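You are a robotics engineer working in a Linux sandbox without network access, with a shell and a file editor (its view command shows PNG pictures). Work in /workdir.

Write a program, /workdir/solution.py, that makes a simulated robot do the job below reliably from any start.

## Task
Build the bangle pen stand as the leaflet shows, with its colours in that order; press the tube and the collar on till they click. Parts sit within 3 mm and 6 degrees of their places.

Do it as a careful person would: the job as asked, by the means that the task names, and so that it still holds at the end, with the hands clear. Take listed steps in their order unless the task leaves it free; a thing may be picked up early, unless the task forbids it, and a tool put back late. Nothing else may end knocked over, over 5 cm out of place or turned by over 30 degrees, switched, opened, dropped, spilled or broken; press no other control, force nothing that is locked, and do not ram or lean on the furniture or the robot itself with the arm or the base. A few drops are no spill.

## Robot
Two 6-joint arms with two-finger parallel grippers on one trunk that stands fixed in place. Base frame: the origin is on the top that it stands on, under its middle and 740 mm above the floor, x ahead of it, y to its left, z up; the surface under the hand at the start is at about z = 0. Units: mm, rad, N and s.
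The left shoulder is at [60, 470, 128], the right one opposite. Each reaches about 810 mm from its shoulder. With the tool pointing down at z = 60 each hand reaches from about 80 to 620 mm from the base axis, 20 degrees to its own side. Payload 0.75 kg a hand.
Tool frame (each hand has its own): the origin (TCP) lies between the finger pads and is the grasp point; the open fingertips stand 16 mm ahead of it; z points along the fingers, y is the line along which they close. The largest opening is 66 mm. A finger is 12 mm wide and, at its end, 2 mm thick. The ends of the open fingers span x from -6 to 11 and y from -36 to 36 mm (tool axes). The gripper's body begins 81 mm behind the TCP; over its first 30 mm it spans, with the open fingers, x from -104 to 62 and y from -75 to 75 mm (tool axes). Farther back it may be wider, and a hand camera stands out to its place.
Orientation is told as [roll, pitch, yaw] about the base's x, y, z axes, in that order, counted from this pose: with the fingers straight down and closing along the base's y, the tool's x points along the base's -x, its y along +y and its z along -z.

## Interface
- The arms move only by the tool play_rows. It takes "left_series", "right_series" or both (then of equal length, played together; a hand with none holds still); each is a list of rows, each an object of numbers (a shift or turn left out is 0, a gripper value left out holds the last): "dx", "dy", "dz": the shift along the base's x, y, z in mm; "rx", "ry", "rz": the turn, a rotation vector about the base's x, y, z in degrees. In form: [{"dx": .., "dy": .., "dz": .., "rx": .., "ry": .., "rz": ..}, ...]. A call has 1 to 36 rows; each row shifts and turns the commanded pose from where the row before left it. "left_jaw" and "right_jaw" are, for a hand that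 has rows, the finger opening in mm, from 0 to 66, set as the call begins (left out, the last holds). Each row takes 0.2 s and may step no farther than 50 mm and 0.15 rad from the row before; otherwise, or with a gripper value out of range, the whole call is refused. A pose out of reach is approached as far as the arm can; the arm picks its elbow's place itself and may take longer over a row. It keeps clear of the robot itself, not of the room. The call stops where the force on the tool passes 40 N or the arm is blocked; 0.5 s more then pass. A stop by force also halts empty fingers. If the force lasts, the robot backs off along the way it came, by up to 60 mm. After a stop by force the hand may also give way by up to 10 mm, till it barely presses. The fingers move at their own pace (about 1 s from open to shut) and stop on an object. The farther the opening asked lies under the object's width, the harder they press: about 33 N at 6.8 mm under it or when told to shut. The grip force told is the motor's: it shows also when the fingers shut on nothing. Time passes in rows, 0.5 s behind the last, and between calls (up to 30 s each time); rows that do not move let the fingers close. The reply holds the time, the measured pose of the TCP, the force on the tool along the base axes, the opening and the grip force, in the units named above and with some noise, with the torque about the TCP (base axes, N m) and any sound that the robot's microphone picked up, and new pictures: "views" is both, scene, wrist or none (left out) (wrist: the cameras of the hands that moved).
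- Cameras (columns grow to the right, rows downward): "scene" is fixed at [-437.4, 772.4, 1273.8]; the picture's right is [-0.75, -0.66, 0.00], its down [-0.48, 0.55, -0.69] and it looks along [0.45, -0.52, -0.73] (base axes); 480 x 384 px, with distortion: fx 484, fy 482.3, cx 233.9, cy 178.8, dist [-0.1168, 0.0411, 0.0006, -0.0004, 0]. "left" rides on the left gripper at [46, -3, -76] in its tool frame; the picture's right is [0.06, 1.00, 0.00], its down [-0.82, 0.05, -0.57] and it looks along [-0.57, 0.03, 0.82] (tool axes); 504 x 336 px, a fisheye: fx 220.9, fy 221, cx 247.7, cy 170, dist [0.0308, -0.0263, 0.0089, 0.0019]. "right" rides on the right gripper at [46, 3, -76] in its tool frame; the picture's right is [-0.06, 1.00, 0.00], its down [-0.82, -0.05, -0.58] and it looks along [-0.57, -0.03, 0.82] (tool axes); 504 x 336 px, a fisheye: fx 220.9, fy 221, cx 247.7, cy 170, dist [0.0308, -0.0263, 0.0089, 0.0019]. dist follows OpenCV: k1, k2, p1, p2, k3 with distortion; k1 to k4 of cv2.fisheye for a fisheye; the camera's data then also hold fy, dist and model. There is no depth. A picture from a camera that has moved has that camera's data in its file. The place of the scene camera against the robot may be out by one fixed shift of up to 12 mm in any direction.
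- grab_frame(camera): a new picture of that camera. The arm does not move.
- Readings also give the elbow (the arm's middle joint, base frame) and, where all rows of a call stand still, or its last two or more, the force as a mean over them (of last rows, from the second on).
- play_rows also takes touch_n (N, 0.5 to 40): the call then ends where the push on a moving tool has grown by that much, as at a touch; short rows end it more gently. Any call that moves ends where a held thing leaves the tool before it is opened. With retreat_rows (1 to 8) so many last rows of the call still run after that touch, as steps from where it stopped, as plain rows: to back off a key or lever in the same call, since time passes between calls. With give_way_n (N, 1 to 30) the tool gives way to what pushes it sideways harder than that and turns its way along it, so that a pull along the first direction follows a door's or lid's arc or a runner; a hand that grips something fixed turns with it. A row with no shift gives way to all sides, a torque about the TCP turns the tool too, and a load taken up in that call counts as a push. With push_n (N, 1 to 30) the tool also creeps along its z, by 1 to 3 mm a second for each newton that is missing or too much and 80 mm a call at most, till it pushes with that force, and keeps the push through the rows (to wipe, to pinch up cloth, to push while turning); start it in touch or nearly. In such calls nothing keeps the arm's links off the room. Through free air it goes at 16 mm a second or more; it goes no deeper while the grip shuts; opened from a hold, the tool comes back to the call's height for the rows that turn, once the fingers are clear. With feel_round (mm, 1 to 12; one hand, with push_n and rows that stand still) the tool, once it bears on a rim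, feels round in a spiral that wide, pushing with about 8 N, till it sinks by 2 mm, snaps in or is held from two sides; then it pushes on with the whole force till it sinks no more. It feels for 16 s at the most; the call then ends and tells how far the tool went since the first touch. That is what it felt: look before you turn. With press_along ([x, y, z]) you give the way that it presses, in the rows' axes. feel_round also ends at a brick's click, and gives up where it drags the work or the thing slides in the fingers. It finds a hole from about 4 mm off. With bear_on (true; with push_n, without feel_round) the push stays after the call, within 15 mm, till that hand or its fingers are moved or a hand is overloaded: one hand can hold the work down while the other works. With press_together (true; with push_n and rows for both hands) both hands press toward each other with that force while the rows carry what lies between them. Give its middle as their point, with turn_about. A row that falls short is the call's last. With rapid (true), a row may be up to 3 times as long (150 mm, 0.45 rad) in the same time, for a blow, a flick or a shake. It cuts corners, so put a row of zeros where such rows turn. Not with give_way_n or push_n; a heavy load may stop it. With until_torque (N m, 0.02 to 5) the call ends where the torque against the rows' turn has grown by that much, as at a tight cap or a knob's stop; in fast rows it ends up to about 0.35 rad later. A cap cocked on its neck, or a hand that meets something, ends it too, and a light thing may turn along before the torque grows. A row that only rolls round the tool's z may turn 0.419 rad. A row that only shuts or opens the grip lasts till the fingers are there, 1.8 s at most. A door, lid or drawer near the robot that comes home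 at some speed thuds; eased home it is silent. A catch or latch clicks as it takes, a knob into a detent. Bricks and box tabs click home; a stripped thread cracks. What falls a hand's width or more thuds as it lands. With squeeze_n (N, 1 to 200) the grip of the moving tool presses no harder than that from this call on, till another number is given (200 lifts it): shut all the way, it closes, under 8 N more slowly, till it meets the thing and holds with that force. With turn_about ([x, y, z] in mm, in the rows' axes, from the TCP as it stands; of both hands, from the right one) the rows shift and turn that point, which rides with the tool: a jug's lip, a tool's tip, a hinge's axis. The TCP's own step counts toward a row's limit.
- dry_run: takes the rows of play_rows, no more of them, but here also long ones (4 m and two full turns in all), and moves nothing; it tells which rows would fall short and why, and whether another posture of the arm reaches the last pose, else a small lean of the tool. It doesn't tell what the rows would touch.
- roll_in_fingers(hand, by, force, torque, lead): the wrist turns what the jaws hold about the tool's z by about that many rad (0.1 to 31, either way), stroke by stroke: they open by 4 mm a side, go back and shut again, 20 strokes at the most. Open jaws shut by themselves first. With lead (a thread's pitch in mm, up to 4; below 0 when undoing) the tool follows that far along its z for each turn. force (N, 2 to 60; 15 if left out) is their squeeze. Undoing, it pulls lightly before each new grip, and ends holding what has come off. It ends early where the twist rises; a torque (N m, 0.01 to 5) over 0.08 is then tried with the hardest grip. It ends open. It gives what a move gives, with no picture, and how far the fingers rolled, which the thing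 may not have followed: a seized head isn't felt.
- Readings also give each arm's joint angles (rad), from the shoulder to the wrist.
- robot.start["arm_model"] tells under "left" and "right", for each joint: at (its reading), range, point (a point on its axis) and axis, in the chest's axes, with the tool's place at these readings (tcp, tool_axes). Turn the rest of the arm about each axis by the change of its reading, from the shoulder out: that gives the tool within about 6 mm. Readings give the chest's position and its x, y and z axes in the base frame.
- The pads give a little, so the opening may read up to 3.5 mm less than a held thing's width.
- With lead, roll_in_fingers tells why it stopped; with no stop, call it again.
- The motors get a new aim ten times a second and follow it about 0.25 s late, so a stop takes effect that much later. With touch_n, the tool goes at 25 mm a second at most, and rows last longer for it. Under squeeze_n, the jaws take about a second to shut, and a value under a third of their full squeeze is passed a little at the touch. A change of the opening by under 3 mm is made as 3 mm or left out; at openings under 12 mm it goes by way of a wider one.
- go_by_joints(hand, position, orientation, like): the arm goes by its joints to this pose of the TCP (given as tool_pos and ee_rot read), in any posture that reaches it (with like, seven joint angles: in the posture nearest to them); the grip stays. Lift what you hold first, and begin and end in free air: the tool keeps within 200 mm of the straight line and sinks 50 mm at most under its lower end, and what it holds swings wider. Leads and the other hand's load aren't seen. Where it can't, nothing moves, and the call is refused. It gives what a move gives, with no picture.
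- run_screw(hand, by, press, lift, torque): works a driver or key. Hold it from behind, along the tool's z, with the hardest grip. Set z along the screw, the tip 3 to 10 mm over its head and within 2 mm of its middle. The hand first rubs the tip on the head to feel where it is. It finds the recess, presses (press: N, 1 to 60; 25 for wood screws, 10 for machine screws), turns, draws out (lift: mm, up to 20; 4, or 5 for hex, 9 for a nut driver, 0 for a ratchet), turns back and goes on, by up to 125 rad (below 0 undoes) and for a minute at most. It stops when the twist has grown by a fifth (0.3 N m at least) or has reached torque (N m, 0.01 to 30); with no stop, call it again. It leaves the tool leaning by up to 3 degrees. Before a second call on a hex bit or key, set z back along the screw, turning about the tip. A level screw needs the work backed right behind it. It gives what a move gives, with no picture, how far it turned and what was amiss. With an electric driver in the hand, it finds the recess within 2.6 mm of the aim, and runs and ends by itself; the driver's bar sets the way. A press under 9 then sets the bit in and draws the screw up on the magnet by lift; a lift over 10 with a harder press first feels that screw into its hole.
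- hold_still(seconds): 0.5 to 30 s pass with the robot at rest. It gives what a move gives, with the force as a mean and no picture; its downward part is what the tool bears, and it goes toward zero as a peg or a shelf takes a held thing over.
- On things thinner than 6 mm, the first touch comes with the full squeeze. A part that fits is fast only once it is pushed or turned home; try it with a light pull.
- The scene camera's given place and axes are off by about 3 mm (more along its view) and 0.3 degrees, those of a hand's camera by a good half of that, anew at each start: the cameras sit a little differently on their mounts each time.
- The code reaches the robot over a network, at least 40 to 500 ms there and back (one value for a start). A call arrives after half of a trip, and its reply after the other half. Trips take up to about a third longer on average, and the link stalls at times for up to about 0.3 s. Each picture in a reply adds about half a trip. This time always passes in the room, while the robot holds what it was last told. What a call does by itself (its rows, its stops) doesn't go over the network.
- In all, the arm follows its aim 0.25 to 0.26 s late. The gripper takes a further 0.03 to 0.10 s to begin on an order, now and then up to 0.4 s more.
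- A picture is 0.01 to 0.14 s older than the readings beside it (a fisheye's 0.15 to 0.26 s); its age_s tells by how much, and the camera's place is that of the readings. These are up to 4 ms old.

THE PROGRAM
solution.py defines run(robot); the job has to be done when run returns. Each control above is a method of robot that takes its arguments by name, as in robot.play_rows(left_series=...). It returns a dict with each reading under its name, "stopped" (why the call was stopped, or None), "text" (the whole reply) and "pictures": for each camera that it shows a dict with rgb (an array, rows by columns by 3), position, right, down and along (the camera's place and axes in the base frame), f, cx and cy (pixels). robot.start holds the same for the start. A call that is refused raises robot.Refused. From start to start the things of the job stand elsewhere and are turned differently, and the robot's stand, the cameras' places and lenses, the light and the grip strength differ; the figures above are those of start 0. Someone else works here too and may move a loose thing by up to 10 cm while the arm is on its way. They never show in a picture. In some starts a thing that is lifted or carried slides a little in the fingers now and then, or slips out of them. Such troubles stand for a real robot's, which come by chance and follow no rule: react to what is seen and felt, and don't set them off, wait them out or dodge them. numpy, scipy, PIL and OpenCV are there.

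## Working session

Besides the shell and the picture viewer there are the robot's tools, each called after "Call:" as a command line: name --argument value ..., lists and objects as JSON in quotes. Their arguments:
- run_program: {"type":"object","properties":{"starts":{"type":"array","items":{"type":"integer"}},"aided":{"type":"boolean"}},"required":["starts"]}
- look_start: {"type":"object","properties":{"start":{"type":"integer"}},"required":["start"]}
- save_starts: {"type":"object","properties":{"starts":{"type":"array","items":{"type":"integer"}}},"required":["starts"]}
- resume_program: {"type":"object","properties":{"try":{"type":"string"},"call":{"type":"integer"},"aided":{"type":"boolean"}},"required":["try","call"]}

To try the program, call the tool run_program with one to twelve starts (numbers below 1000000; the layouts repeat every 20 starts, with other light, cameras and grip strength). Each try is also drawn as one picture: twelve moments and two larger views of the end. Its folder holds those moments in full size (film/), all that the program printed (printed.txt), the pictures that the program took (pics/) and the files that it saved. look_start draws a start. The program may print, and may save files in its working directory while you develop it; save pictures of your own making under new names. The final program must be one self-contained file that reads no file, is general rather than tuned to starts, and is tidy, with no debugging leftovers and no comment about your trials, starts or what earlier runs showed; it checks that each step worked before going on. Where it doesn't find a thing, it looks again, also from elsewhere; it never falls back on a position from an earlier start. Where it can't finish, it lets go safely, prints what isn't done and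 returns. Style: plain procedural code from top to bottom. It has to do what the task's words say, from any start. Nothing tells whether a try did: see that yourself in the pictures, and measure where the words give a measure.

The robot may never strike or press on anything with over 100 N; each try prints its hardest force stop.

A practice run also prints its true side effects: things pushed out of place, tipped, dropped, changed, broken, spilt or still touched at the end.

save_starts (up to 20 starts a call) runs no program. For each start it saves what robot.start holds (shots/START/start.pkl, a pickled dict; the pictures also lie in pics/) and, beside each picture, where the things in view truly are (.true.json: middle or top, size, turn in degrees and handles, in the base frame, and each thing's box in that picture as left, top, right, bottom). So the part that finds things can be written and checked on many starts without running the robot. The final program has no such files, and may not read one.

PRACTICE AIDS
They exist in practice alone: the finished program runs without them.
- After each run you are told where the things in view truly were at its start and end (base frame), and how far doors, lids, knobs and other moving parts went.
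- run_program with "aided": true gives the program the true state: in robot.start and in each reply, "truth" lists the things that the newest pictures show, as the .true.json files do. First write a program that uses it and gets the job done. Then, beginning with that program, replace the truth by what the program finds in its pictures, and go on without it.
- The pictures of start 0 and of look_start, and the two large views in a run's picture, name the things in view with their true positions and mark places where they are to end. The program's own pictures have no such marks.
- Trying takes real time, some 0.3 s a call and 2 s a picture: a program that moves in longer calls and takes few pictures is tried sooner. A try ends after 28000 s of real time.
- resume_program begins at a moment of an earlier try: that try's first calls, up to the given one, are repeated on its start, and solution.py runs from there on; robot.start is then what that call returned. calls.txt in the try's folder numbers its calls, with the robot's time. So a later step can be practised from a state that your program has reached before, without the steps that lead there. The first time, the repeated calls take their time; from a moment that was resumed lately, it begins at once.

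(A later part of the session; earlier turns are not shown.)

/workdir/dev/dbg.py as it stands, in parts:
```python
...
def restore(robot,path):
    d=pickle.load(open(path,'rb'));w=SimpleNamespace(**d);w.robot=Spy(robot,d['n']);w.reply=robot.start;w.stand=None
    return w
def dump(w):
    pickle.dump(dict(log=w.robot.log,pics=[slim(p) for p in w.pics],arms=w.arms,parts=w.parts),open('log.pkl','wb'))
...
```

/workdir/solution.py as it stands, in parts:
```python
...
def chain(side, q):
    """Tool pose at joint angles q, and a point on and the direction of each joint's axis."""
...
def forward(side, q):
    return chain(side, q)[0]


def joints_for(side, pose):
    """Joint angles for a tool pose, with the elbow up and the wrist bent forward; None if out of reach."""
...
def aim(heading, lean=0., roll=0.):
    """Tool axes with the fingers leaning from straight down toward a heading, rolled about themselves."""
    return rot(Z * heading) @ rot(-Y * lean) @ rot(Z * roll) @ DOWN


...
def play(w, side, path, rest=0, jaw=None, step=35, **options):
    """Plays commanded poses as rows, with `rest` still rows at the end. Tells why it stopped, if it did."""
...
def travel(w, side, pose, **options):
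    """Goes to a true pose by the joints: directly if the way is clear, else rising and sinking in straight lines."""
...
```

```bash
cd /workdir; cat > dev/exp5.py <<'E'
def run(robot):
    w=restore(robot,'/workdir/runs/008_start100/ck_survey.pkl');h='left';OUT=[]
    def rec(tag):
        r=w.reply;q=w.arms[h].q;(p,_),P,W=chain(h,q);J=np.vstack([np.cross(W,p-P).T/1000,W.T])
        OUT.append((tag,joints_for(h,w.arms[h].command),q,J.T@np.r_[r[h+'_wrist_force'],r[h+'_torque']],r['clock']))
    travel(w,h,(np.array([290,40,170.]),aim(-1.0,.05)),rest=2);rec('start')
    for k in range(6): play(w,h,[],rest=1);rec('null')
    for j in range(6):
        for d,n in ((1,14),(-1,14)):
            for k in range(n):
                play(w,h,[forward(h,joints_for(h,w.arms[h].command)+np.eye(6)[j]*d*(.003 if j in(1,2) else .0015))]);rec(j)
    pickle.dump(OUT,open('out.pkl','wb'))
E
cat src/p*.py dev/dbg.py dev/exp5.py > solution.py; cat dev/plot.py
```

```text
import cv2,numpy as np
def panel(x,y,cols=None,line=True,w=420,h=170,title=''):
    im=np.full((h,w,3),255,np.uint8);x=np.asarray(x,float);y=np.asarray(y,float)
    x0,x1,y0,y1=x.min(),x.max(),min(y.min(),0),max(y.max(),0)
    X=(30+(x-x0)/(x1-x0+1e-9)*(w-40)).astype(int);Y=(h-12-(y-y0)/(y1-y0+1e-9)*(h-24)).astype(int)
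    z=int(h-12-(0-y0)/(y1-y0+1e-9)*(h-24));cv2.line(im,(30,z),(w,z),(200,200,200))
    if line: cv2.polylines(im,[np.c_[X,Y].astype(np.int32)],False,(150,150,150))
    for i in range(len(x)): cv2.circle(im,(int(X[i]),int(Y[i])),2,cols[i] if cols else (0,0,0),-1)
    for t,p in ((f'{y1:.3g}',(0,12)),(f'{y0:.3g}',(0,h-14)),(f'{x0:.3g}',(30,h-2)),(f'{x1:.3g}',(w-50,h-2)),(title,(w//2-40,10))): cv2.putText(im,t,p,0,.35,(0,0,0))
    cv2.rectangle(im,(0,0),(w-1,h-1),(0,0,0))
    return im
```

Call:
resume_program --try "008_start100" --call 17

```text
start 100: the program ran to its end; ended at 212 s after 175 calls; force stops 0; side effects: none; picture: runs/010_start100/film.png
truly, at the start (base frame, mm): red silk bangle middle [323.0, 157.0, 20.0], turned -19.0 degrees; yellow silk bangle middle [174.0, -173.0, 14.0], turned -24.0 degrees; green silk bangle middle [438.0, -20.0, 20.0], turned 14.0 degrees; blue silk bangle middle [177.0, 63.0, 14.0], turned 64.0 degrees; pink silk bangle middle [280.0, -223.0, 20.0], turned -168.0 degrees; card divider middle [433.0, 65.0, 58.0], turned -107.0 degrees; card tube middle [424.0, 165.0, 37.0], turned 155.0 degrees; pearl collar middle [447.0, -120.0, 18.0], turned 36.0 degrees; round foot middle [303.0, 40.0, 25.0], turned -90.0 degrees; purple silk bangle middle [413.0, 240.0, 20.0], turned -90.0 degrees; cream work board middle [343.0, 40.0, 10.0], turned -90.0 degrees; pen stand leaflet middle [621.0, 24.0, 133.0], turned -86.0 degrees
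truly, at the end (base frame, mm): red silk bangle middle [323.0, 157.0, 20.0], turned -19.0 degrees; yellow silk bangle middle [174.0, -173.0, 14.0], turned -24.0 degrees; green silk bangle middle [438.0, -20.0, 20.0], turned 14.0 degrees; blue silk bangle middle [177.0, 63.0, 14.0], turned 64.0 degrees; pink silk bangle middle [280.0, -223.0, 20.0], turned -168.0 degrees; card divider middle [433.0, 65.0, 58.0], turned -107.0 degrees; card tube middle [424.0, 165.0, 37.0], turned 155.0 degrees; pearl collar middle [447.0, -120.0, 18.0], turned 36.0 degrees; round foot middle [303.0, 40.0, 25.0], turned -90.0 degrees; cream work board middle [343.0, 40.0, 10.0], turned -90.0 degrees; purple silk bangle middle [413.0, 240.0, 20.0], turned -90.0 degrees; pen stand leaflet middle [621.0, 24.0, 133.0], turned -86.0 degrees
```

```bash
cd /workdir; ls; ls src dev runs; wc -l src/*.py; cat src/p0_head.py src/p1_camera.py
```

```text
dev
m.png
m2.png
pics
runs
shots
solution.py
src
start0
dev:
cam0.py
cams_004_start0.pkl
cams_004_start16.pkl
cams_004_start8.pkl
cams_005_start0.pkl
cams_all.pkl
col.py
collect.py
dbg.py
exp2.py
exp3.py
exp4.py
exp5.py
kin.py
lag.py
lib.py
montage.py
plot.py
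s1.py
s2.py
s3.py
s4.py
s5.py
s6.py
s7.py
s8.py
sv.py
t1.py
t2.py
t3.py
t4.py
t5.py
t6.py
vis.py
vis2.py

runs:
002_start1
003_start0
004_start0
004_start16
004_start8
005_start0
006_start100
007_start101
007_start102
007_start103
007_start104
007_start105
007_start106
007_start107
007_start108
007_start109
007_start110
007_start111
007_start112
008_start100
009_start100
010_start100

src:
p0_head.py
p1_camera.py
p2_shapes.py
p3_find.py
p4_motion.py
p5_plan.py
p6_steps.py
  124 src/p0_head.py
  103 src/p1_camera.py
  122 src/p2_shapes.py
  262 src/p3_find.py
  155 src/p4_motion.py
  211 src/p5_plan.py
   45 src/p6_steps.py
 1022 total
"""Builds the bangle pen stand: tube onto the foot, five bangles, divider, pearl collar.

The hand cameras find the parts. The same pictures calibrate the arms, whose readings are some degrees off.
All lengths are in mm and all angles in rad. A pose is (position, matrix of axes) in the base frame.
"""
import itertools
from types import SimpleNamespace

import cv2
import numpy as np
from scipy.spatial.transform import Rotation

BANGLES = ['red', 'yellow', 'green', 'blue', 'pink']  # the leaflet's order, from the bottom up
SPARE = 'purple'
SIDES = {'left': 1, 'right': -1}
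X, Y, Z = np.eye(3)
DOWN = np.diag([-1., 1, -1])
ORIGIN = np.zeros(3), np.eye(3)
BOARD_TOP = 12
HOVER = 50

# Heights of a part's middle: in its place, and where it first meets the stand on the way down.
SEAT = {'tube': 69.3, **{name: 34.8 + 15 * k for k, name in enumerate(BANGLES)}, 'divider': 84., 'collar': 110.}
ENTRY = {'tube': 80., **dict.fromkeys(BANGLES, 118.8), 'divider': 157.3, 'collar': 135.5}
# How far above a part's middle the fingertips hold it.
GRIP_DEPTH = {'tube': 22, **dict.fromkeys(BANGLES, -2), 'divider': 34, 'collar': -1}


class Trouble(Exception):
    """A step has not worked."""


# ---------------------------------------------------------------- geometry

def rot(vector):
    return cv2.Rodrigues(np.array(vector, float))[0]


def rotvec(matrix):
    return Rotation.from_matrix(matrix).as_rotvec()


def norm(vector):
    return np.linalg.norm(vector, axis=-1)


def unit(vector):
    return vector / (norm(vector)[..., None] + 1e-12)


def angle(a, b):
    return np.arccos(np.clip(unit(a) @ unit(b), -1, 1))


def swing(a, b):
    """The least turn that takes direction a to direction b."""
    axis = np.cross(a, b)
    return rot(unit(axis if norm(axis) > 1e-9 else np.cross(a, [.3, .5, .8])) * angle(a, b))


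def compose(a, b):
    return a[0] + a[1] @ b[0], a[1] @ b[1]


def inverse(a):
    return -a[1].T @ a[0], a[1].T


# ---------------------------------------------------------------- arm

JOINT_LOW = np.array([-3.05, -1.81, .04, -3.05, -1.83, -3.05])
JOINT_HIGH = np.array([3.05, 1.22, 3.10, 3.05, 2.19, 3.05])
UPPER_ARM = np.array([59.5, 0, 300])
FOREARM, HAND = 300, 200


def shoulder(side):
    return np.array([60, 470 * SIDES[side], 128.])


def chain(side, q):
    """Tool pose at joint angles q, and a point on and the direction of each joint's axis."""
    s = -SIDES[side]
    base = rot(Z * s * q[0])
    fore = base @ rot(Y * (q[1] + q[2]))
    rolled = fore @ rot(Z * s * q[3])
    tool = rolled @ rot(Y * q[4]) @ rot(Z * s * q[5])
    top = shoulder(side)
    elbow = top + base @ rot(Y * q[1]) @ UPPER_ARM
    wrist = elbow + FOREARM * fore[:, 2]
    points = np.array([top, top, elbow, wrist, wrist, wrist])
    axes = np.array([s * Z, base[:, 1], base[:, 1], s * fore[:, 2], rolled[:, 1], s * tool[:, 2]])
    return (wrist + HAND * tool[:, 2], tool), points, axes


def forward(side, q):
    return chain(side, q)[0]


def joints_for(side, pose):
    """Joint angles for a tool pose, with the elbow up and the wrist bent forward; None if out of reach."""
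    s = -SIDES[side]
    wrist = pose[0] - HAND * pose[1][:, 2] - shoulder(side)
    upper, span = norm(UPPER_ARM), norm(wrist)
    if not 60 < span < upper + FOREARM:
        return None
    heading = np.arctan2(wrist[1], wrist[0])
    slope = np.arctan2(np.hypot(wrist[0], wrist[1]), wrist[2])
    lean = slope - np.arccos((upper ** 2 + span ** 2 - FOREARM ** 2) / (2 * upper * span))
    pitch = slope + np.arccos((FOREARM ** 2 + span ** 2 - upper ** 2) / (2 * FOREARM * span))
    lean -= np.arctan2(UPPER_ARM[0], UPPER_ARM[2])
    m = (rot(Z * heading) @ rot(Y * pitch)).T @ pose[1]
    return np.array([s * heading, lean, pitch - lean, s * np.arctan2(m[1, 2], m[0, 2]),
                     np.arccos(np.clip(m[2, 2], -1, 1)), s * np.arctan2(m[2, 1], -m[2, 0])])


def read_pose(reply, side):
    turn = Rotation.from_euler('xyz', reply[side + '_ee_rot']).as_matrix()
    return np.array(reply[side + '_tool_pos'], float), turn @ DOWN


def aim(heading, lean=0., roll=0.):
    """Tool axes with the fingers leaning from straight down toward a heading, rolled about themselves."""
    return rot(Z * heading) @ rot(-Y * lean) @ rot(Z * roll) @ DOWN


# ---------------------------------------------------------------- pictures

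# Hue, its spread and least saturation.
COLOURS = {'red': (358, 11, .42), 'yellow': (44, 9, .58), 'green': (132, 22, .3), 'blue': (228, 16, .35),
           'pink': (328, 13, .3), 'purple': (276, 18, .3), 'divider': (178, 16, .3), 'collar': (34, 14, .25),
           'foot': (20, 14, .3), 'tube': (30, 12, .3)}
# What a finger hides from its camera, and three of its edges; y counts from the finger's pad.
FINGER_OUTLINE = np.array([(12, 60, -75), (22, 30, -56), (25, 28, -43), (7, 36, -16), (6.5, 1, 18), (5.5, -1.2, 18),
                           (-6, -1.2, 18), (-31, 5, -49), (-31, 5, -56), (-16, 4, -66), (-16, 4, -85)])
FINGER_EDGES = np.array([[(14.44, 14.91, -14), (8.33, 2.19, 16)], [(5.38, 0, 16), (-4, 0, 16)],
                         [(-1.35, -.05, 16), (-21.8, 5.67, -40)]])


def project(lens, points):
    """Pixels of points given in the frame of a fisheye camera."""
    k = lens['dist']
    radius = np.hypot(points[..., 0], points[..., 1]) + 1e-9
    t = np.minimum(np.arctan2(radius, points[..., 2]), 1.5)
    s = t * t
    scale = t * (1 + s * (k[0] + s * (k[1] + s * (k[2] + s * k[3])))) / radius
    return np.stack([lens['cx'] + lens['f'] * scale * points[..., 0],
                     lens['cy'] + lens['fy'] * scale * points[..., 1]], -1)


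def pixels(pic, points):
    return project(pic['lens'], (points - pic['pose'][0]) @ pic['pose'][1])


def sample(image, uv):
    flat = uv.reshape(-1, uv.shape[-2], 2).astype(np.float32)
    values = cv2.remap(image, flat[..., 0], flat[..., 1], cv2.INTER_LINEAR, borderValue=0)
    return values.reshape(uv.shape[:-1] + image.shape[2:])


def ramp(value, low, high):
    return np.clip((value - low) / (high - low), 0, 1).astype(np.float32)


def read_picture(w, side, reply):
    """A hand camera's picture, with the joint angles, the camera's mount and the pixels that show the scene."""
    raw = reply['pictures'][side]
    tool = read_pose(reply, side)
    u, _, v = np.linalg.svd(np.array([raw['right'], raw['down'], raw['along']]).T)
    pic = {'side': side, 'lens': {key: raw[key] for key in ('f', 'fy', 'cx', 'cy', 'dist')},
           'mount': compose(inverse(tool), (np.array(raw['position'], float), u @ v)),
           'q': joints_for(side, tool), 'opening': reply[side + '_width'], 'rgb': raw['rgb'].astype(np.float32)}
    rows, cols = raw['rgb'].shape[:2]
    free = np.zeros((rows, cols), np.float32)
    cv2.circle(free, (int(raw['cx']), int(raw['cy'])), 242, 1, -1)
    free[:2] = free[-14:] = free[:, :2] = free[:, -2:] = 0
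    outline = np.linspace(FINGER_OUTLINE[:-1], FINGER_OUTLINE[1:], 8, axis=1).reshape(-1, 3)
    for sign in (1, -1):
        points = (outline + Y * pic['opening'] / 2) * [1, sign, 1]
        uv = project(pic['lens'], (points - pic['mount'][0] - w.arms[side].camera_shift) @ pic['mount'][1])
        border = cols / 2 + sign * cols
        polygon = np.vstack([uv, (uv[-1, 0], 2 * rows), (border, 2 * rows), (border, uv[0, 1])])
        cv2.fillPoly(free, [polygon.round().astype(np.int32)], 0)
    high, low = pic['rgb'].max(2), pic['rgb'].min(2)
    pale = pic['rgb'][(free > 0) & (high - low < .27 * high) & (high > 90) & (high < 250)]
    white = np.median(pale / pale.mean(1, keepdims=True), 0) if len(pale) > 300 else np.ones(3, np.float32)
    hue, saturation, value = cv2.split(cv2.cvtColor(cv2.GaussianBlur(pic['rgb'] / white, (0, 0), .6), cv2.COLOR_RGB2HSV))
    pic['hue'], pic['saturation'] = (hue / 2).round().astype(np.uint8), saturation * ramp(value, 15, 30)
    pic['free'], pic['maps'], pic['sightings'] = free, {}, []
    pic['pose'] = camera_pose(w, pic)
    return pic


def colour_map(pic, name):
    """How much each pixel has the colour of a part, from 0 to 1."""
    if name not in pic['maps']:
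        hue, spread, least = COLOURS[name]
        away = ((2 * np.arange(256, dtype=np.float32) - hue + 180) % 360 - 180) / spread
        likeness = np.exp(-.5 * np.minimum(away ** 4, 30))
        pic['maps'][name] = cv2.LUT(pic['hue'], likeness) * ramp(pic['saturation'], least - .1, least + .1)
    return pic['maps'][name]


def edge_pixels(lens, points, tangents, outward):
    """Pixels of edge points (camera frame) and the edge's outward normals in the picture."""
    uv = project(lens, points)
    normals = unit(project(lens, points + .1 * tangents) - uv)[:, ::-1] * [1, -1]
    return uv, normals * np.sign(((project(lens, points + .1 * outward) - uv) * normals).sum(1))[:, None]


def seek_edges(rgb, free, inner, uv, normals, reach, floor):
    """Seeks along each normal for a sharp edge with the map `inner` on its inner side.

    Gives the offset, a score, and whether the place is in view. An edge without that colour scores up to `floor`.
    """
    steps = np.arange(-reach - 2.5, reach + 2.6, .5)
    lines = uv[:, None] + steps[None, :, None] * normals[:, None]
    profile, clear, colour = sample(rgb, lines), sample(free, lines) > .99, sample(inner, lines)
    slope = norm(profile[:, 2:] - profile[:, :-2])
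    peaks = (slope[:, 4:-4] >= slope[:, 3:-5]) & (slope[:, 4:-4] > slope[:, 5:-3])
    agrees = np.maximum(np.maximum(colour[:, 2:-8], colour[:, 3:-7]) - colour[:, 10:], np.reshape(floor, (-1, 1)))
    score = ramp(slope[:, 4:-4], 2, 22) * peaks * agrees * clear[:, :-10] * clear[:, 10:]
    score = score * np.exp(-.5 * (steps[5:-5] / reach) ** 2)
    i, k = np.arange(len(uv)), score.argmax(1)
    a, b, c = slope[i, k + 3], slope[i, k + 4], slope[i, k + 5]
    offset = steps[k + 5] + np.clip(.25 * (a - c) / np.minimum(a - 2 * b + c, -1e-6), -.5, .5)
    return offset, score[i, k], clear[:, len(steps) // 2 - 4] & clear[:, len(steps) // 2 + 4]
```

```bash
cd /workdir; cat src/p2_shapes.py src/p3_find.py
```

```text
# ---------------------------------------------------------------- shapes of the parts, and their fit to pictures

def circle(radius, height, count=48):
    a = (np.arange(count) + .5) * 2 * np.pi / count
    return np.c_[radius * np.cos(a), radius * np.sin(a), np.full(count, height)], np.c_[-np.sin(a), np.cos(a), 0 * a]


def turned_shape(profile, rims=None, barrel=None, marks=()):
    """A solid of revolution with a profile of (radius, height) points.

    `rims` are the corners that make its outline, `barrel` is a plain side (radius, from, to) and
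    `marks` are circles (radius, height, way) where the part's colour ends toward that way along the axis.
    """
    profile = np.array(profile, float)
    grid = np.zeros((1800, 600), np.uint8)
    cv2.fillPoly(grid, [np.round((profile + [0, 60]) * 160).astype(np.int32)], 1, shift=4)

    def inside(points):
        radius = np.minimum(np.hypot(points[..., 0], points[..., 1]) * 10 + .5, 599).astype(int)
        return grid[np.clip(points[..., 2] * 10 + 600.5, 0, 1799).astype(int), radius] > 0

    circles = [circle(*corner) for corner in (profile if rims is None else rims)]
    return {'points': np.vstack([c[0] for c in circles]), 'tangents': np.vstack([c[1] for c in circles]),
            'inside': inside, 'size': norm(profile).max(), 'barrel': barrel, 'marks': marks}


def divider_shape():
    """A cross of four vanes that are narrower at the top."""
    corners = np.array([(2, -46), (21.5, -46), (21.5, 24), (13.5, 24), (13.5, 46), (2, 46)])
    points, tangents = [], []
    for a, b in zip(corners, corners[1:]):
        for r, z in np.linspace(a, b, int(norm(b - a) / 6) + 4)[1:-1]:
            for quarter, face in itertools.product(range(4), (1, -1)):
                turn = rot(Z * quarter * np.pi / 2)
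                points.append(turn @ [r, face, z])
                tangents.append(turn @ unit(np.array([b[0] - a[0], 0, b[1] - a[1]])))

    def inside(p):
        x, y, z = abs(p[..., 0]), abs(p[..., 1]), p[..., 2]
        return (np.minimum(x, y) < 1) & (abs(z) < 46) & (np.maximum(x, y) < np.where(z < 24, 21.5, 13.5))

    return {'points': np.array(points), 'tangents': np.array(tangents), 'inside': inside, 'size': 52,
            'barrel': None, 'marks': ()}


FOOT_RIMS = [(50, -12.7), (50, -2.3), (46.3, 2.3)]
SHAPES = dict.fromkeys(BANGLES + [SPARE], turned_shape([(26, -6.6), (28.9, -6.6), (28.9, 6.6), (26, 6.6)]))
SHAPES['collar'] = turned_shape([(24.5, -5.5), (29.3, -5.5), (29.3, 3.5), (28.6, 4.2), (19.1, 4.2), (19.1, 1.3), (24.5, 1.3)],
                                rims=[(29.3, -5.5), (29.3, 3.5), (19.1, 4.2), (19.1, 1.3)])
SHAPES['foot'] = turned_shape([(0, -13)] + FOOT_RIMS + [(22, 2.5), (22, 11), (20, 13), (0, 13)], rims=FOOT_RIMS)
SHAPES['tube'] = turned_shape([(22.5, -42), (24.5, -42), (24.5, 42), (22.5, 42)], rims=[(24.5, -42), (24.5, 42)],
                              barrel=(24.5, -38, 30), marks=[(24.5, 33, -1), (24.5, -42, 1)])
SHAPES['divider'] = divider_shape()


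def outline(shape, eye):
    """Edges seen from `eye` (in the part's frame): points, tangents, outward directions, least colour scores."""
    points, tangents = shape['points'], shape['tangents']
    floors = np.full(len(points), .15 if shape['barrel'] is None else .6)
    if shape['barrel'] is not None and np.hypot(*eye[:2]) > shape['barrel'][0] + 1:
        radius, low, high = shape['barrel']
        for sign in (1, -1):
            a = np.arctan2(eye[1], eye[0]) + sign * np.arccos(radius / np.hypot(*eye[:2]))
            line = np.linspace(low, high, 16)[:, None] * Z + [radius * np.cos(a), radius * np.sin(a), 0]
            points, tangents = np.vstack([points, line]), np.vstack([tangents, np.tile(Z, (16, 1))])
            floors = np.r_[floors, np.ones(16)]
    sight = unit(points - eye)
    outward = unit(np.cross(sight, tangents))
    steps = np.arange(-shape['size'], shape['size'], .7) - (points * sight).sum(1)[:, None]
    rays = points[:, None] + steps[..., None] * sight[:, None]
    hits = [shape['inside'](rays + sign * .35 * outward[:, None]).any(1) for sign in (1, -1)]
    keep = hits[0] != hits[1]
    edges = [(points[keep], tangents[keep], np.where(hits[0][:, None], -outward, outward)[keep], floors[keep])]
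    for radius, height, way in shape['marks']:
        points, tangents = circle(radius, height)
        keep = (unit(eye - points) * points * [1, 1, 0]).sum(1) > .2 * radius
        if not (keep[:, None] & (norm(points[:, None] - edges[0][0]) < .01)).any():
            edges.append((points[keep], tangents[keep], np.tile(Z * way, (keep.sum(), 1)), np.full(keep.sum(), .15)))
    return [np.concatenate(column) for column in zip(*edges)]


def fit_part(pics, name, pose, slack, reaches=(5, 3, 2), shape=None):
    """Fits a part's outline to the edges in some pictures, starting at `pose`.

    `slack` is how far the pose may be off: three shifts and three turns, along the base's axes.
    Gives the pose, the share of the outline that is in view, and the share of that which lies on edges.
    """
    position, axes = pose
    bias, weights = 0., 1 / np.r_[slack, .3] ** 2
    for reach in reaches:
        found, total, in_view = [], 1, 0
        for pic in pics:
            local = compose(inverse(pic['pose']), (position, axes))
            points, tangents, outward, floors = outline(shape or SHAPES[name], inverse(local)[0])
            total += len(points)
            if len(points) and local[0][2] > .2 * norm(local[0]):
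                uv, normals = edge_pixels(pic['lens'], points @ local[1].T + local[0], tangents @ local[1].T,
                                          outward @ local[1].T)
                offset, score, seen = seek_edges(pic['rgb'], pic['free'], colour_map(pic, name), uv, normals, reach, floors)
                in_view += seen.sum()
                k = seen & (score > .08)
                found.append((pic, points[k], (uv + offset[:, None] * normals)[k], normals[k], np.minimum(2 * score[k], 1)))
        if sum(len(item[1]) for item in found) < 14:
            return SimpleNamespace(pose=pose, view=in_view / total, match=0., count=0)
        trust = np.concatenate([item[4] for item in found])
        for _ in range(4):
            misses, slopes = [], []
            for pic, points, uv, normals, _ in found:
                arms = points @ axes.T
                along = (pixels(pic, arms + position + np.r_[[[0, 0, 0]], np.eye(3) / 100][:, None]) * normals).sum(2)
                misses.append(along[0] - (uv * normals).sum(1) + bias)
                slope = (along[1:] - along[0]).T * 100
                slopes.append(np.c_[slope, np.cross(arms, slope), np.ones(len(arms))])
            miss, slope = np.concatenate(misses), np.vstack(slopes)
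            weighted = slope.T * 4 * trust / (1 + (4 * miss / reach) ** 2)
            away = np.r_[position - pose[0], rotvec(axes @ pose[1].T), bias]
            change = -np.linalg.solve(weighted @ slope + np.diag(weights), weighted @ miss + weights * away)
            position, axes, bias = position + change[:3], rot(change[3:6]) @ axes, bias + change[6]
    count = (trust * (abs(miss) < .8)).sum()
    return SimpleNamespace(pose=(position, axes), view=in_view / total, match=count / max(in_view, 1), count=count)


# ---------------------------------------------------------------- finding the parts

CELL = 2.5
GRID = np.stack(np.meshgrid(np.arange(-20, 600., CELL), np.arange(-440, 441., CELL), [0.], indexing='ij'), -1)[:, :, 0]
ROUND_PARTS = ['foot'] + BANGLES + [SPARE, 'collar']
# Height of a part's middle when it lies on the board.
REST = dict(dict.fromkeys(BANGLES + [SPARE], 19.5), foot=25., collar=17.5, tube=36.5, divider=58.)


def in_view(pic, point):
    return sample(pic['free'], pixels(pic, point + 15 * np.r_[np.eye(3), -np.eye(3)][None])).mean() > .6


def plan_view(pics, name, height):
    """A part's colour on a level plane, as a mean over the pictures, and where they show that plane."""
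    colour = count = 0
    for pic in pics:
        key = (height, *pic['pose'][0])
        if pic.get('plan', [None])[0] != key:
            uv = pixels(pic, GRID + Z * height).astype(np.float32)
            near = norm(GRID - pic['pose'][0]) < 1.8 * pic['pose'][0][2] + 60
            pic['plan'] = key, uv, sample(pic['free'], uv) * near
        _, uv, free = pic['plan']
        colour, count = colour + sample(colour_map(pic, name), uv) * free, count + free
    return colour / np.maximum(count, 1), np.minimum(count, 1)


def window(size):
    """Coordinates of the cells of a square mask that reaches `size` from its middle."""
    cells = int(size / CELL)
    return np.mgrid[-cells:cells + 1, -cells:cells + 1] * CELL


def mean_under(view, mask):
    """The mean colour under a mask at each place of a plan view, and the share of the mask that is in view."""
    mask = (mask / mask.sum()).astype(np.float32)
    colour, free = (cv2.filter2D(image, -1, mask, borderType=cv2.BORDER_CONSTANT) for image in view)
    return colour / np.maximum(free, .05), free


def peaks(score, count, least):
    """The best cells of a score over the grid, at least 2 cm apart."""
    score, cells = score.copy(), []
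    while len(cells) < count and score.max() > least:
        i, k = np.unravel_index(score.argmax(), score.shape)
        cells.append((i, k))
        score[max(i - 8, 0):i + 9, max(k - 8, 0):k + 9] = 0
        least = max(least, .5 * score.max())
    return cells


def best_fit(pics, name, guesses, slack, least=.45):
    """Fits each guess to the nearest pictures that show it, and gives the best fit or None."""
    fits = []
    for guess in guesses:
        shown = sorted((pic for pic in pics if in_view(pic, guess[0])), key=lambda pic: norm(pic['pose'][0] - guess[0]))
        fit = fit_part(shown[:4], name, guess, slack, (7, 4, 2))
        if fit.view > .45 and fit.match > least:
            fits.append(fit)
    return max(fits, key=lambda fit: fit.match, default=None)


def round_places(pics, name, count, height=18):
    """Where the pictures show a ring (or, for the foot, a disc) of a part's colour."""
    hole, inner, outer, beyond = {'foot': (0, 25, 44, 57), 'collar': (13, 20, 28, 36)}.get(name, (17, 24, 31, 38))
    radius = np.hypot(*window(beyond + 8))
    view = plan_view(pics, name, height)
    if (view[0] > .3).sum() < 30:
        return []
    score, free = mean_under(view, (radius > inner) & (radius < outer))
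    around = mean_under(view, (radius < hole) * 4. + (radius > beyond) * (radius < beyond + 8))[0]
    return [GRID[cell] + Z * height for cell in peaks((score - around) * (free > .5), count, .12)]


def find_round(w, pics, name):
    """A bangle, the collar or the foot, lying flat or tilted where no other round part is."""
    taken = [pose[0] for other, pose in w.parts.items() if other != name and other in ('foot', 'yellow', 'collar')]
    places = [place for place in round_places(pics, name, 5)
              if name not in ('yellow', 'collar') or all(norm(place - other) > 30 for other in taken)]
    fit = best_fit(pics, name, [(place, np.eye(3)) for place in places[:3]], [10, 10, 10, .1, .1, .01], .3)
    return fit and refit_round(pics, name, fit.pose[0])


def refit_round(pics, name, place):
    """The best fit near a place. A part is taken to lie flat unless a tilt fits clearly better."""
    flat = best_fit(pics, name, [(place, np.eye(3))], [6, 6, 6, .005, .005, .005])
    if name == 'foot' or (flat and flat.match > .85):
        return flat
    guesses = [(place, rot(.28 * axis)) for axis in (X, -X, Y, -Y, 0 * Z)]
    tilted = best_fit(pics, name, guesses, [6, 6, 6, .2, .2, .01])
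    if tilted and (not flat or (tilted.match > flat.match + .04 and angle(tilted.pose[1][:, 2], Z) > .07)):
        return tilted
    return flat


def lying(heading):
    """Axes of a part that lies with its top toward a heading."""
    return rot(Z * heading) @ rot(Y * np.pi / 2)


def find_tube(pics):
    """The lying tube: a brown band at the end of a pale barrel."""
    view = plan_view(pics, 'tube', 58)
    x, y = window(72)
    headings, scores = np.radians(np.arange(0, 360, 12)), []
    for heading in headings:
        along, across = x * np.cos(heading) + y * np.sin(heading), abs(y * np.cos(heading) - x * np.sin(heading))
        band, free = mean_under(view, (abs(along) < 4) & (across < 13))
        barrel = [mean_under(view, (along > low) & (along < high) & (across < 15))[0] for low, high in ((-18, -7), (-68, -18))]
        scores.append((band - np.maximum(*barrel)) * (free > .7))
    scores, guesses = np.array(scores), []
    for cell in peaks(scores.max(0), 8, .2):
        axes = lying(headings[scores[:, cell[0], cell[1]].argmax()])
        guesses.append((GRID[cell] + Z * REST['tube'] - 37.5 * axes[:, 2], axes))
    fit = best_fit(pics, 'tube', guesses, [10, 10, 2, .03, .03, .2], .3)
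    return fit and refit_tube(pics, fit.pose)


def refit_tube(pics, pose):
    """The best fit near a pose, trying the band at either end."""
    guesses = [(pose[0] + pose[1] @ [0, aside, back], rot(Z * turn) @ pose[1])
               for aside in (0, -6, 6) for back, turn in ((0, 0), (-8, np.pi))]
    return best_fit(pics, 'tube', guesses, [6, 6, 2, .03, .03, .15])


def find_divider(pics):
    """The standing divider: its colour at several heights over one place."""
    disc = np.hypot(*window(6)) < 6
    score = np.mean([mean_under(plan_view(pics, 'divider', height), disc)[0] for height in (20, 55, 95)], 0)
    guesses = [(GRID[cell] + Z * REST['divider'], rot(Z * yaw))
               for cell in peaks(score, 2, .5) for yaw in np.radians([0, 22, 45, 67])]
    return best_fit(pics, 'divider', guesses, [10, 10, 2, .02, .02, .3])


def find(w, pics, name):
    """Seeks a part anywhere in some pictures, and notes where it is."""
    fit = find_tube(pics) if name == 'tube' else find_divider(pics) if name == 'divider' else find_round(w, pics, name)
    if fit:
        note_part(w, name, fit.pose)
    return fit


def note_part(w, name, pose):
    """Notes a part's pose. A round part that has been moved becomes a new landmark."""
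    w.parts[name] = pose
    if name in ROUND_PARTS and (name not in w.mark_of or norm(w.marks[w.mark_of[name]].place - pose[0]) > 6):
        w.mark_of[name] = len(w.marks)
        w.marks.append(SimpleNamespace(name=name, place=pose[0]))


# ---------------------------------------------------------------- calibration

ERROR_SIZES = np.array([.017, .009, .007, .05, .035, .05, 1.5, 1.5, 1.5, 7, 4, 2, .003, .003, .003])


def calibrate_camera(w, side):
    """Finds how far the camera sits off its stated place, from the edges of the open fingers."""
    pics = [pic for pic in w.pics if pic['side'] == side]
    pic, shift = pics[-1], np.zeros(3)
    rgb = np.median([p['rgb'] for p in pics], 0)
    dark = 1 - ramp(rgb.mean(2), 80, 115)
    points = np.linspace(FINGER_EDGES[:, 0], FINGER_EDGES[:, 1], 20, axis=1)[:, 3:-2].reshape(-1, 3) + Y * pic['opening'] / 2
    tangents = np.repeat(unit(FINGER_EDGES[:, 1] - FINGER_EDGES[:, 0]), 15, 0)
    outward = np.repeat([X, -Y, -Y], 15, 0)
    points, tangents, outward = (np.vstack([v, v * [1, -1, 1]]) @ pic['mount'][1] for v in (points, tangents, outward))
    for reach in (12, 6, 3, 2):
        local = points - (pic['mount'][0] + shift) @ pic['mount'][1]
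        uv, normals = edge_pixels(pic['lens'], local, tangents, outward)
        offset, score, _ = seek_edges(rgb, np.ones_like(dark), dark, uv, normals, reach, 0)
        slope = np.array([((project(pic['lens'], local - row / 100) - uv) * normals).sum(1) * 100 for row in pic['mount'][1]]).T
        change = np.zeros(3)
        for _ in range(5):
            weighted = slope.T * 4 * score / (1 + (4 * (slope @ change - offset) / reach) ** 2)
            change = np.linalg.solve(weighted @ slope + np.eye(3) / 4, weighted @ offset - shift / 4)
        shift = shift + change
    w.arms[side].camera_shift = shift


def on_board(w, position, margin):
    return (abs(position[:2] - w.parts['foot'][0][:2] - [40, 0]) < np.array([140, 280]) - margin).all()


def calibrate(w, rounds):
    """Adjusts both arms' errors and the landmarks' places until all sightings agree.

    A landmark is a round part at one place. `rounds` are the scales at which sightings count as wrong.
    """
    sides = list(w.arms)
    for scale in rounds:
        size = 30 + 3 * len(w.marks)
        weights = np.r_[np.tile(1 / ERROR_SIZES ** 2, 2), np.full(size - 30, 1e-6)]
        pull = np.r_[-weights[:30] * np.concatenate([w.arms[side].errors for side in sides]), np.zeros(size - 30)]
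        for k, mark in enumerate(w.marks):
            miss = REST[mark.name] - mark.place[2]
            if mark.name == 'foot' or on_board(w, mark.place, 5):
                weights[32 + 3 * k] = 16 / (1 + (miss / (.6 * scale)) ** 2) ** (1 if mark.name == 'foot' else 2)
                pull[32 + 3 * k] = weights[32 + 3 * k] * miss
        normal = np.diag(weights)
        for pic in w.pics:
            eye, axes = pic['pose'] = camera_pose(w, pic)
            arm = w.arms[pic['side']]
            tool, points, directions = chain(pic['side'], pic['q'] + arm.errors[:6])
            for k, seen in pic['sightings']:
                place = w.marks[k].place
                local, ray, distance = (place - eye) @ axes, unit(seen), norm(seen)
                slope = axes.T @ np.c_[-np.cross(directions, place - points).T, -tool[1], -np.eye(3)]
                slope = np.c_[slope, np.cross(local, np.eye(3)).T, axes.T]
                along = np.outer(ray, ray)
                whiten = along / (.5 + distance ** 2 / 15000) + (np.eye(3) - along) / (.3 + .001 * distance)
                miss, slope = whiten @ (seen - local), whiten @ slope
                trust = 1 / (1 + miss @ miss / (3 * scale) ** 2) ** 2
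                columns = np.r_[15 * sides.index(pic['side']) + np.arange(15), 30 + 3 * k + np.arange(3)]
                normal[np.ix_(columns, columns)] += trust * slope.T @ slope
                pull[columns] += trust * slope.T @ miss
        change = np.linalg.solve(normal, pull)
        for i, side in enumerate(sides):
            w.arms[side].errors += change[15 * i:15 * i + 15]
        for k, mark in enumerate(w.marks):
            mark.place = mark.place + change[30 + 3 * k:33 + 3 * k]
    for pic in w.pics:
        pic['pose'] = camera_pose(w, pic)
    for name, k in w.mark_of.items():
        w.parts[name] = w.marks[k].place, w.parts[name][1]


def add_sightings(w, pic):
    """Measures the landmarks that a picture shows at their places, and gives their names."""
    pic['sightings'] = []
    for name, k in w.mark_of.items():
        pose = w.parts[name]
        distance = norm(pose[0] - pic['pose'][0])
        if distance < 450 and in_view(pic, pose[0]):
            fit = fit_part([pic], name, pose, [4, 4, 4, .005, .005, .005], (6, 3, 2), w.stand if name == 'foot' else None)
            if fit.view > .55 and fit.match > .55 and norm(fit.pose[0] - pose[0]) < 4 + distance / 40:
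                pic['sightings'].append((k, compose(inverse(pic['pose']), fit.pose)[0]))
    return [w.marks[k].name for k, _ in pic['sightings']]


def first_calibration(w):
    """Calibrates from pictures whose places are still centimetres off, each taken by itself."""
    for name in ('foot', 'red', 'green', 'blue', 'pink', SPARE):
        fits = [(pic, best_fit([pic], name, [(place, np.eye(3)) for place in round_places([pic], name, 2)],
                               [25, 25, 25, .1, .1, .01], .55)) for pic in w.pics]
        fits = [(pic, fit.pose) for pic, fit in fits if fit and abs(fit.pose[0][2]) < 70]
        if fits:
            places = np.array([pose[0] for _, pose in fits])
            near = norm(places[:, None] - places) < 50
            note_part(w, name, (np.median(places[near[near.sum(1).argmax()]], 0), np.eye(3)))
            for pic, pose in fits:
                pic['sightings'].append((w.mark_of[name], compose(inverse(pic['pose']), pose)[0]))
    if 'foot' not in w.parts:
        raise Trouble('the foot is not to be seen')
    calibrate(w, [30, 30, 15, 8, 4, 2])
    w.marks, w.mark_of, w.parts = [], {}, {}
    for name in ROUND_PARTS:
        find(w, w.pics, name)
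    for _ in range(2):
        for pic in w.pics:
            add_sightings(w, pic)
        calibrate(w, [3, 1.5, 1, 1])
```

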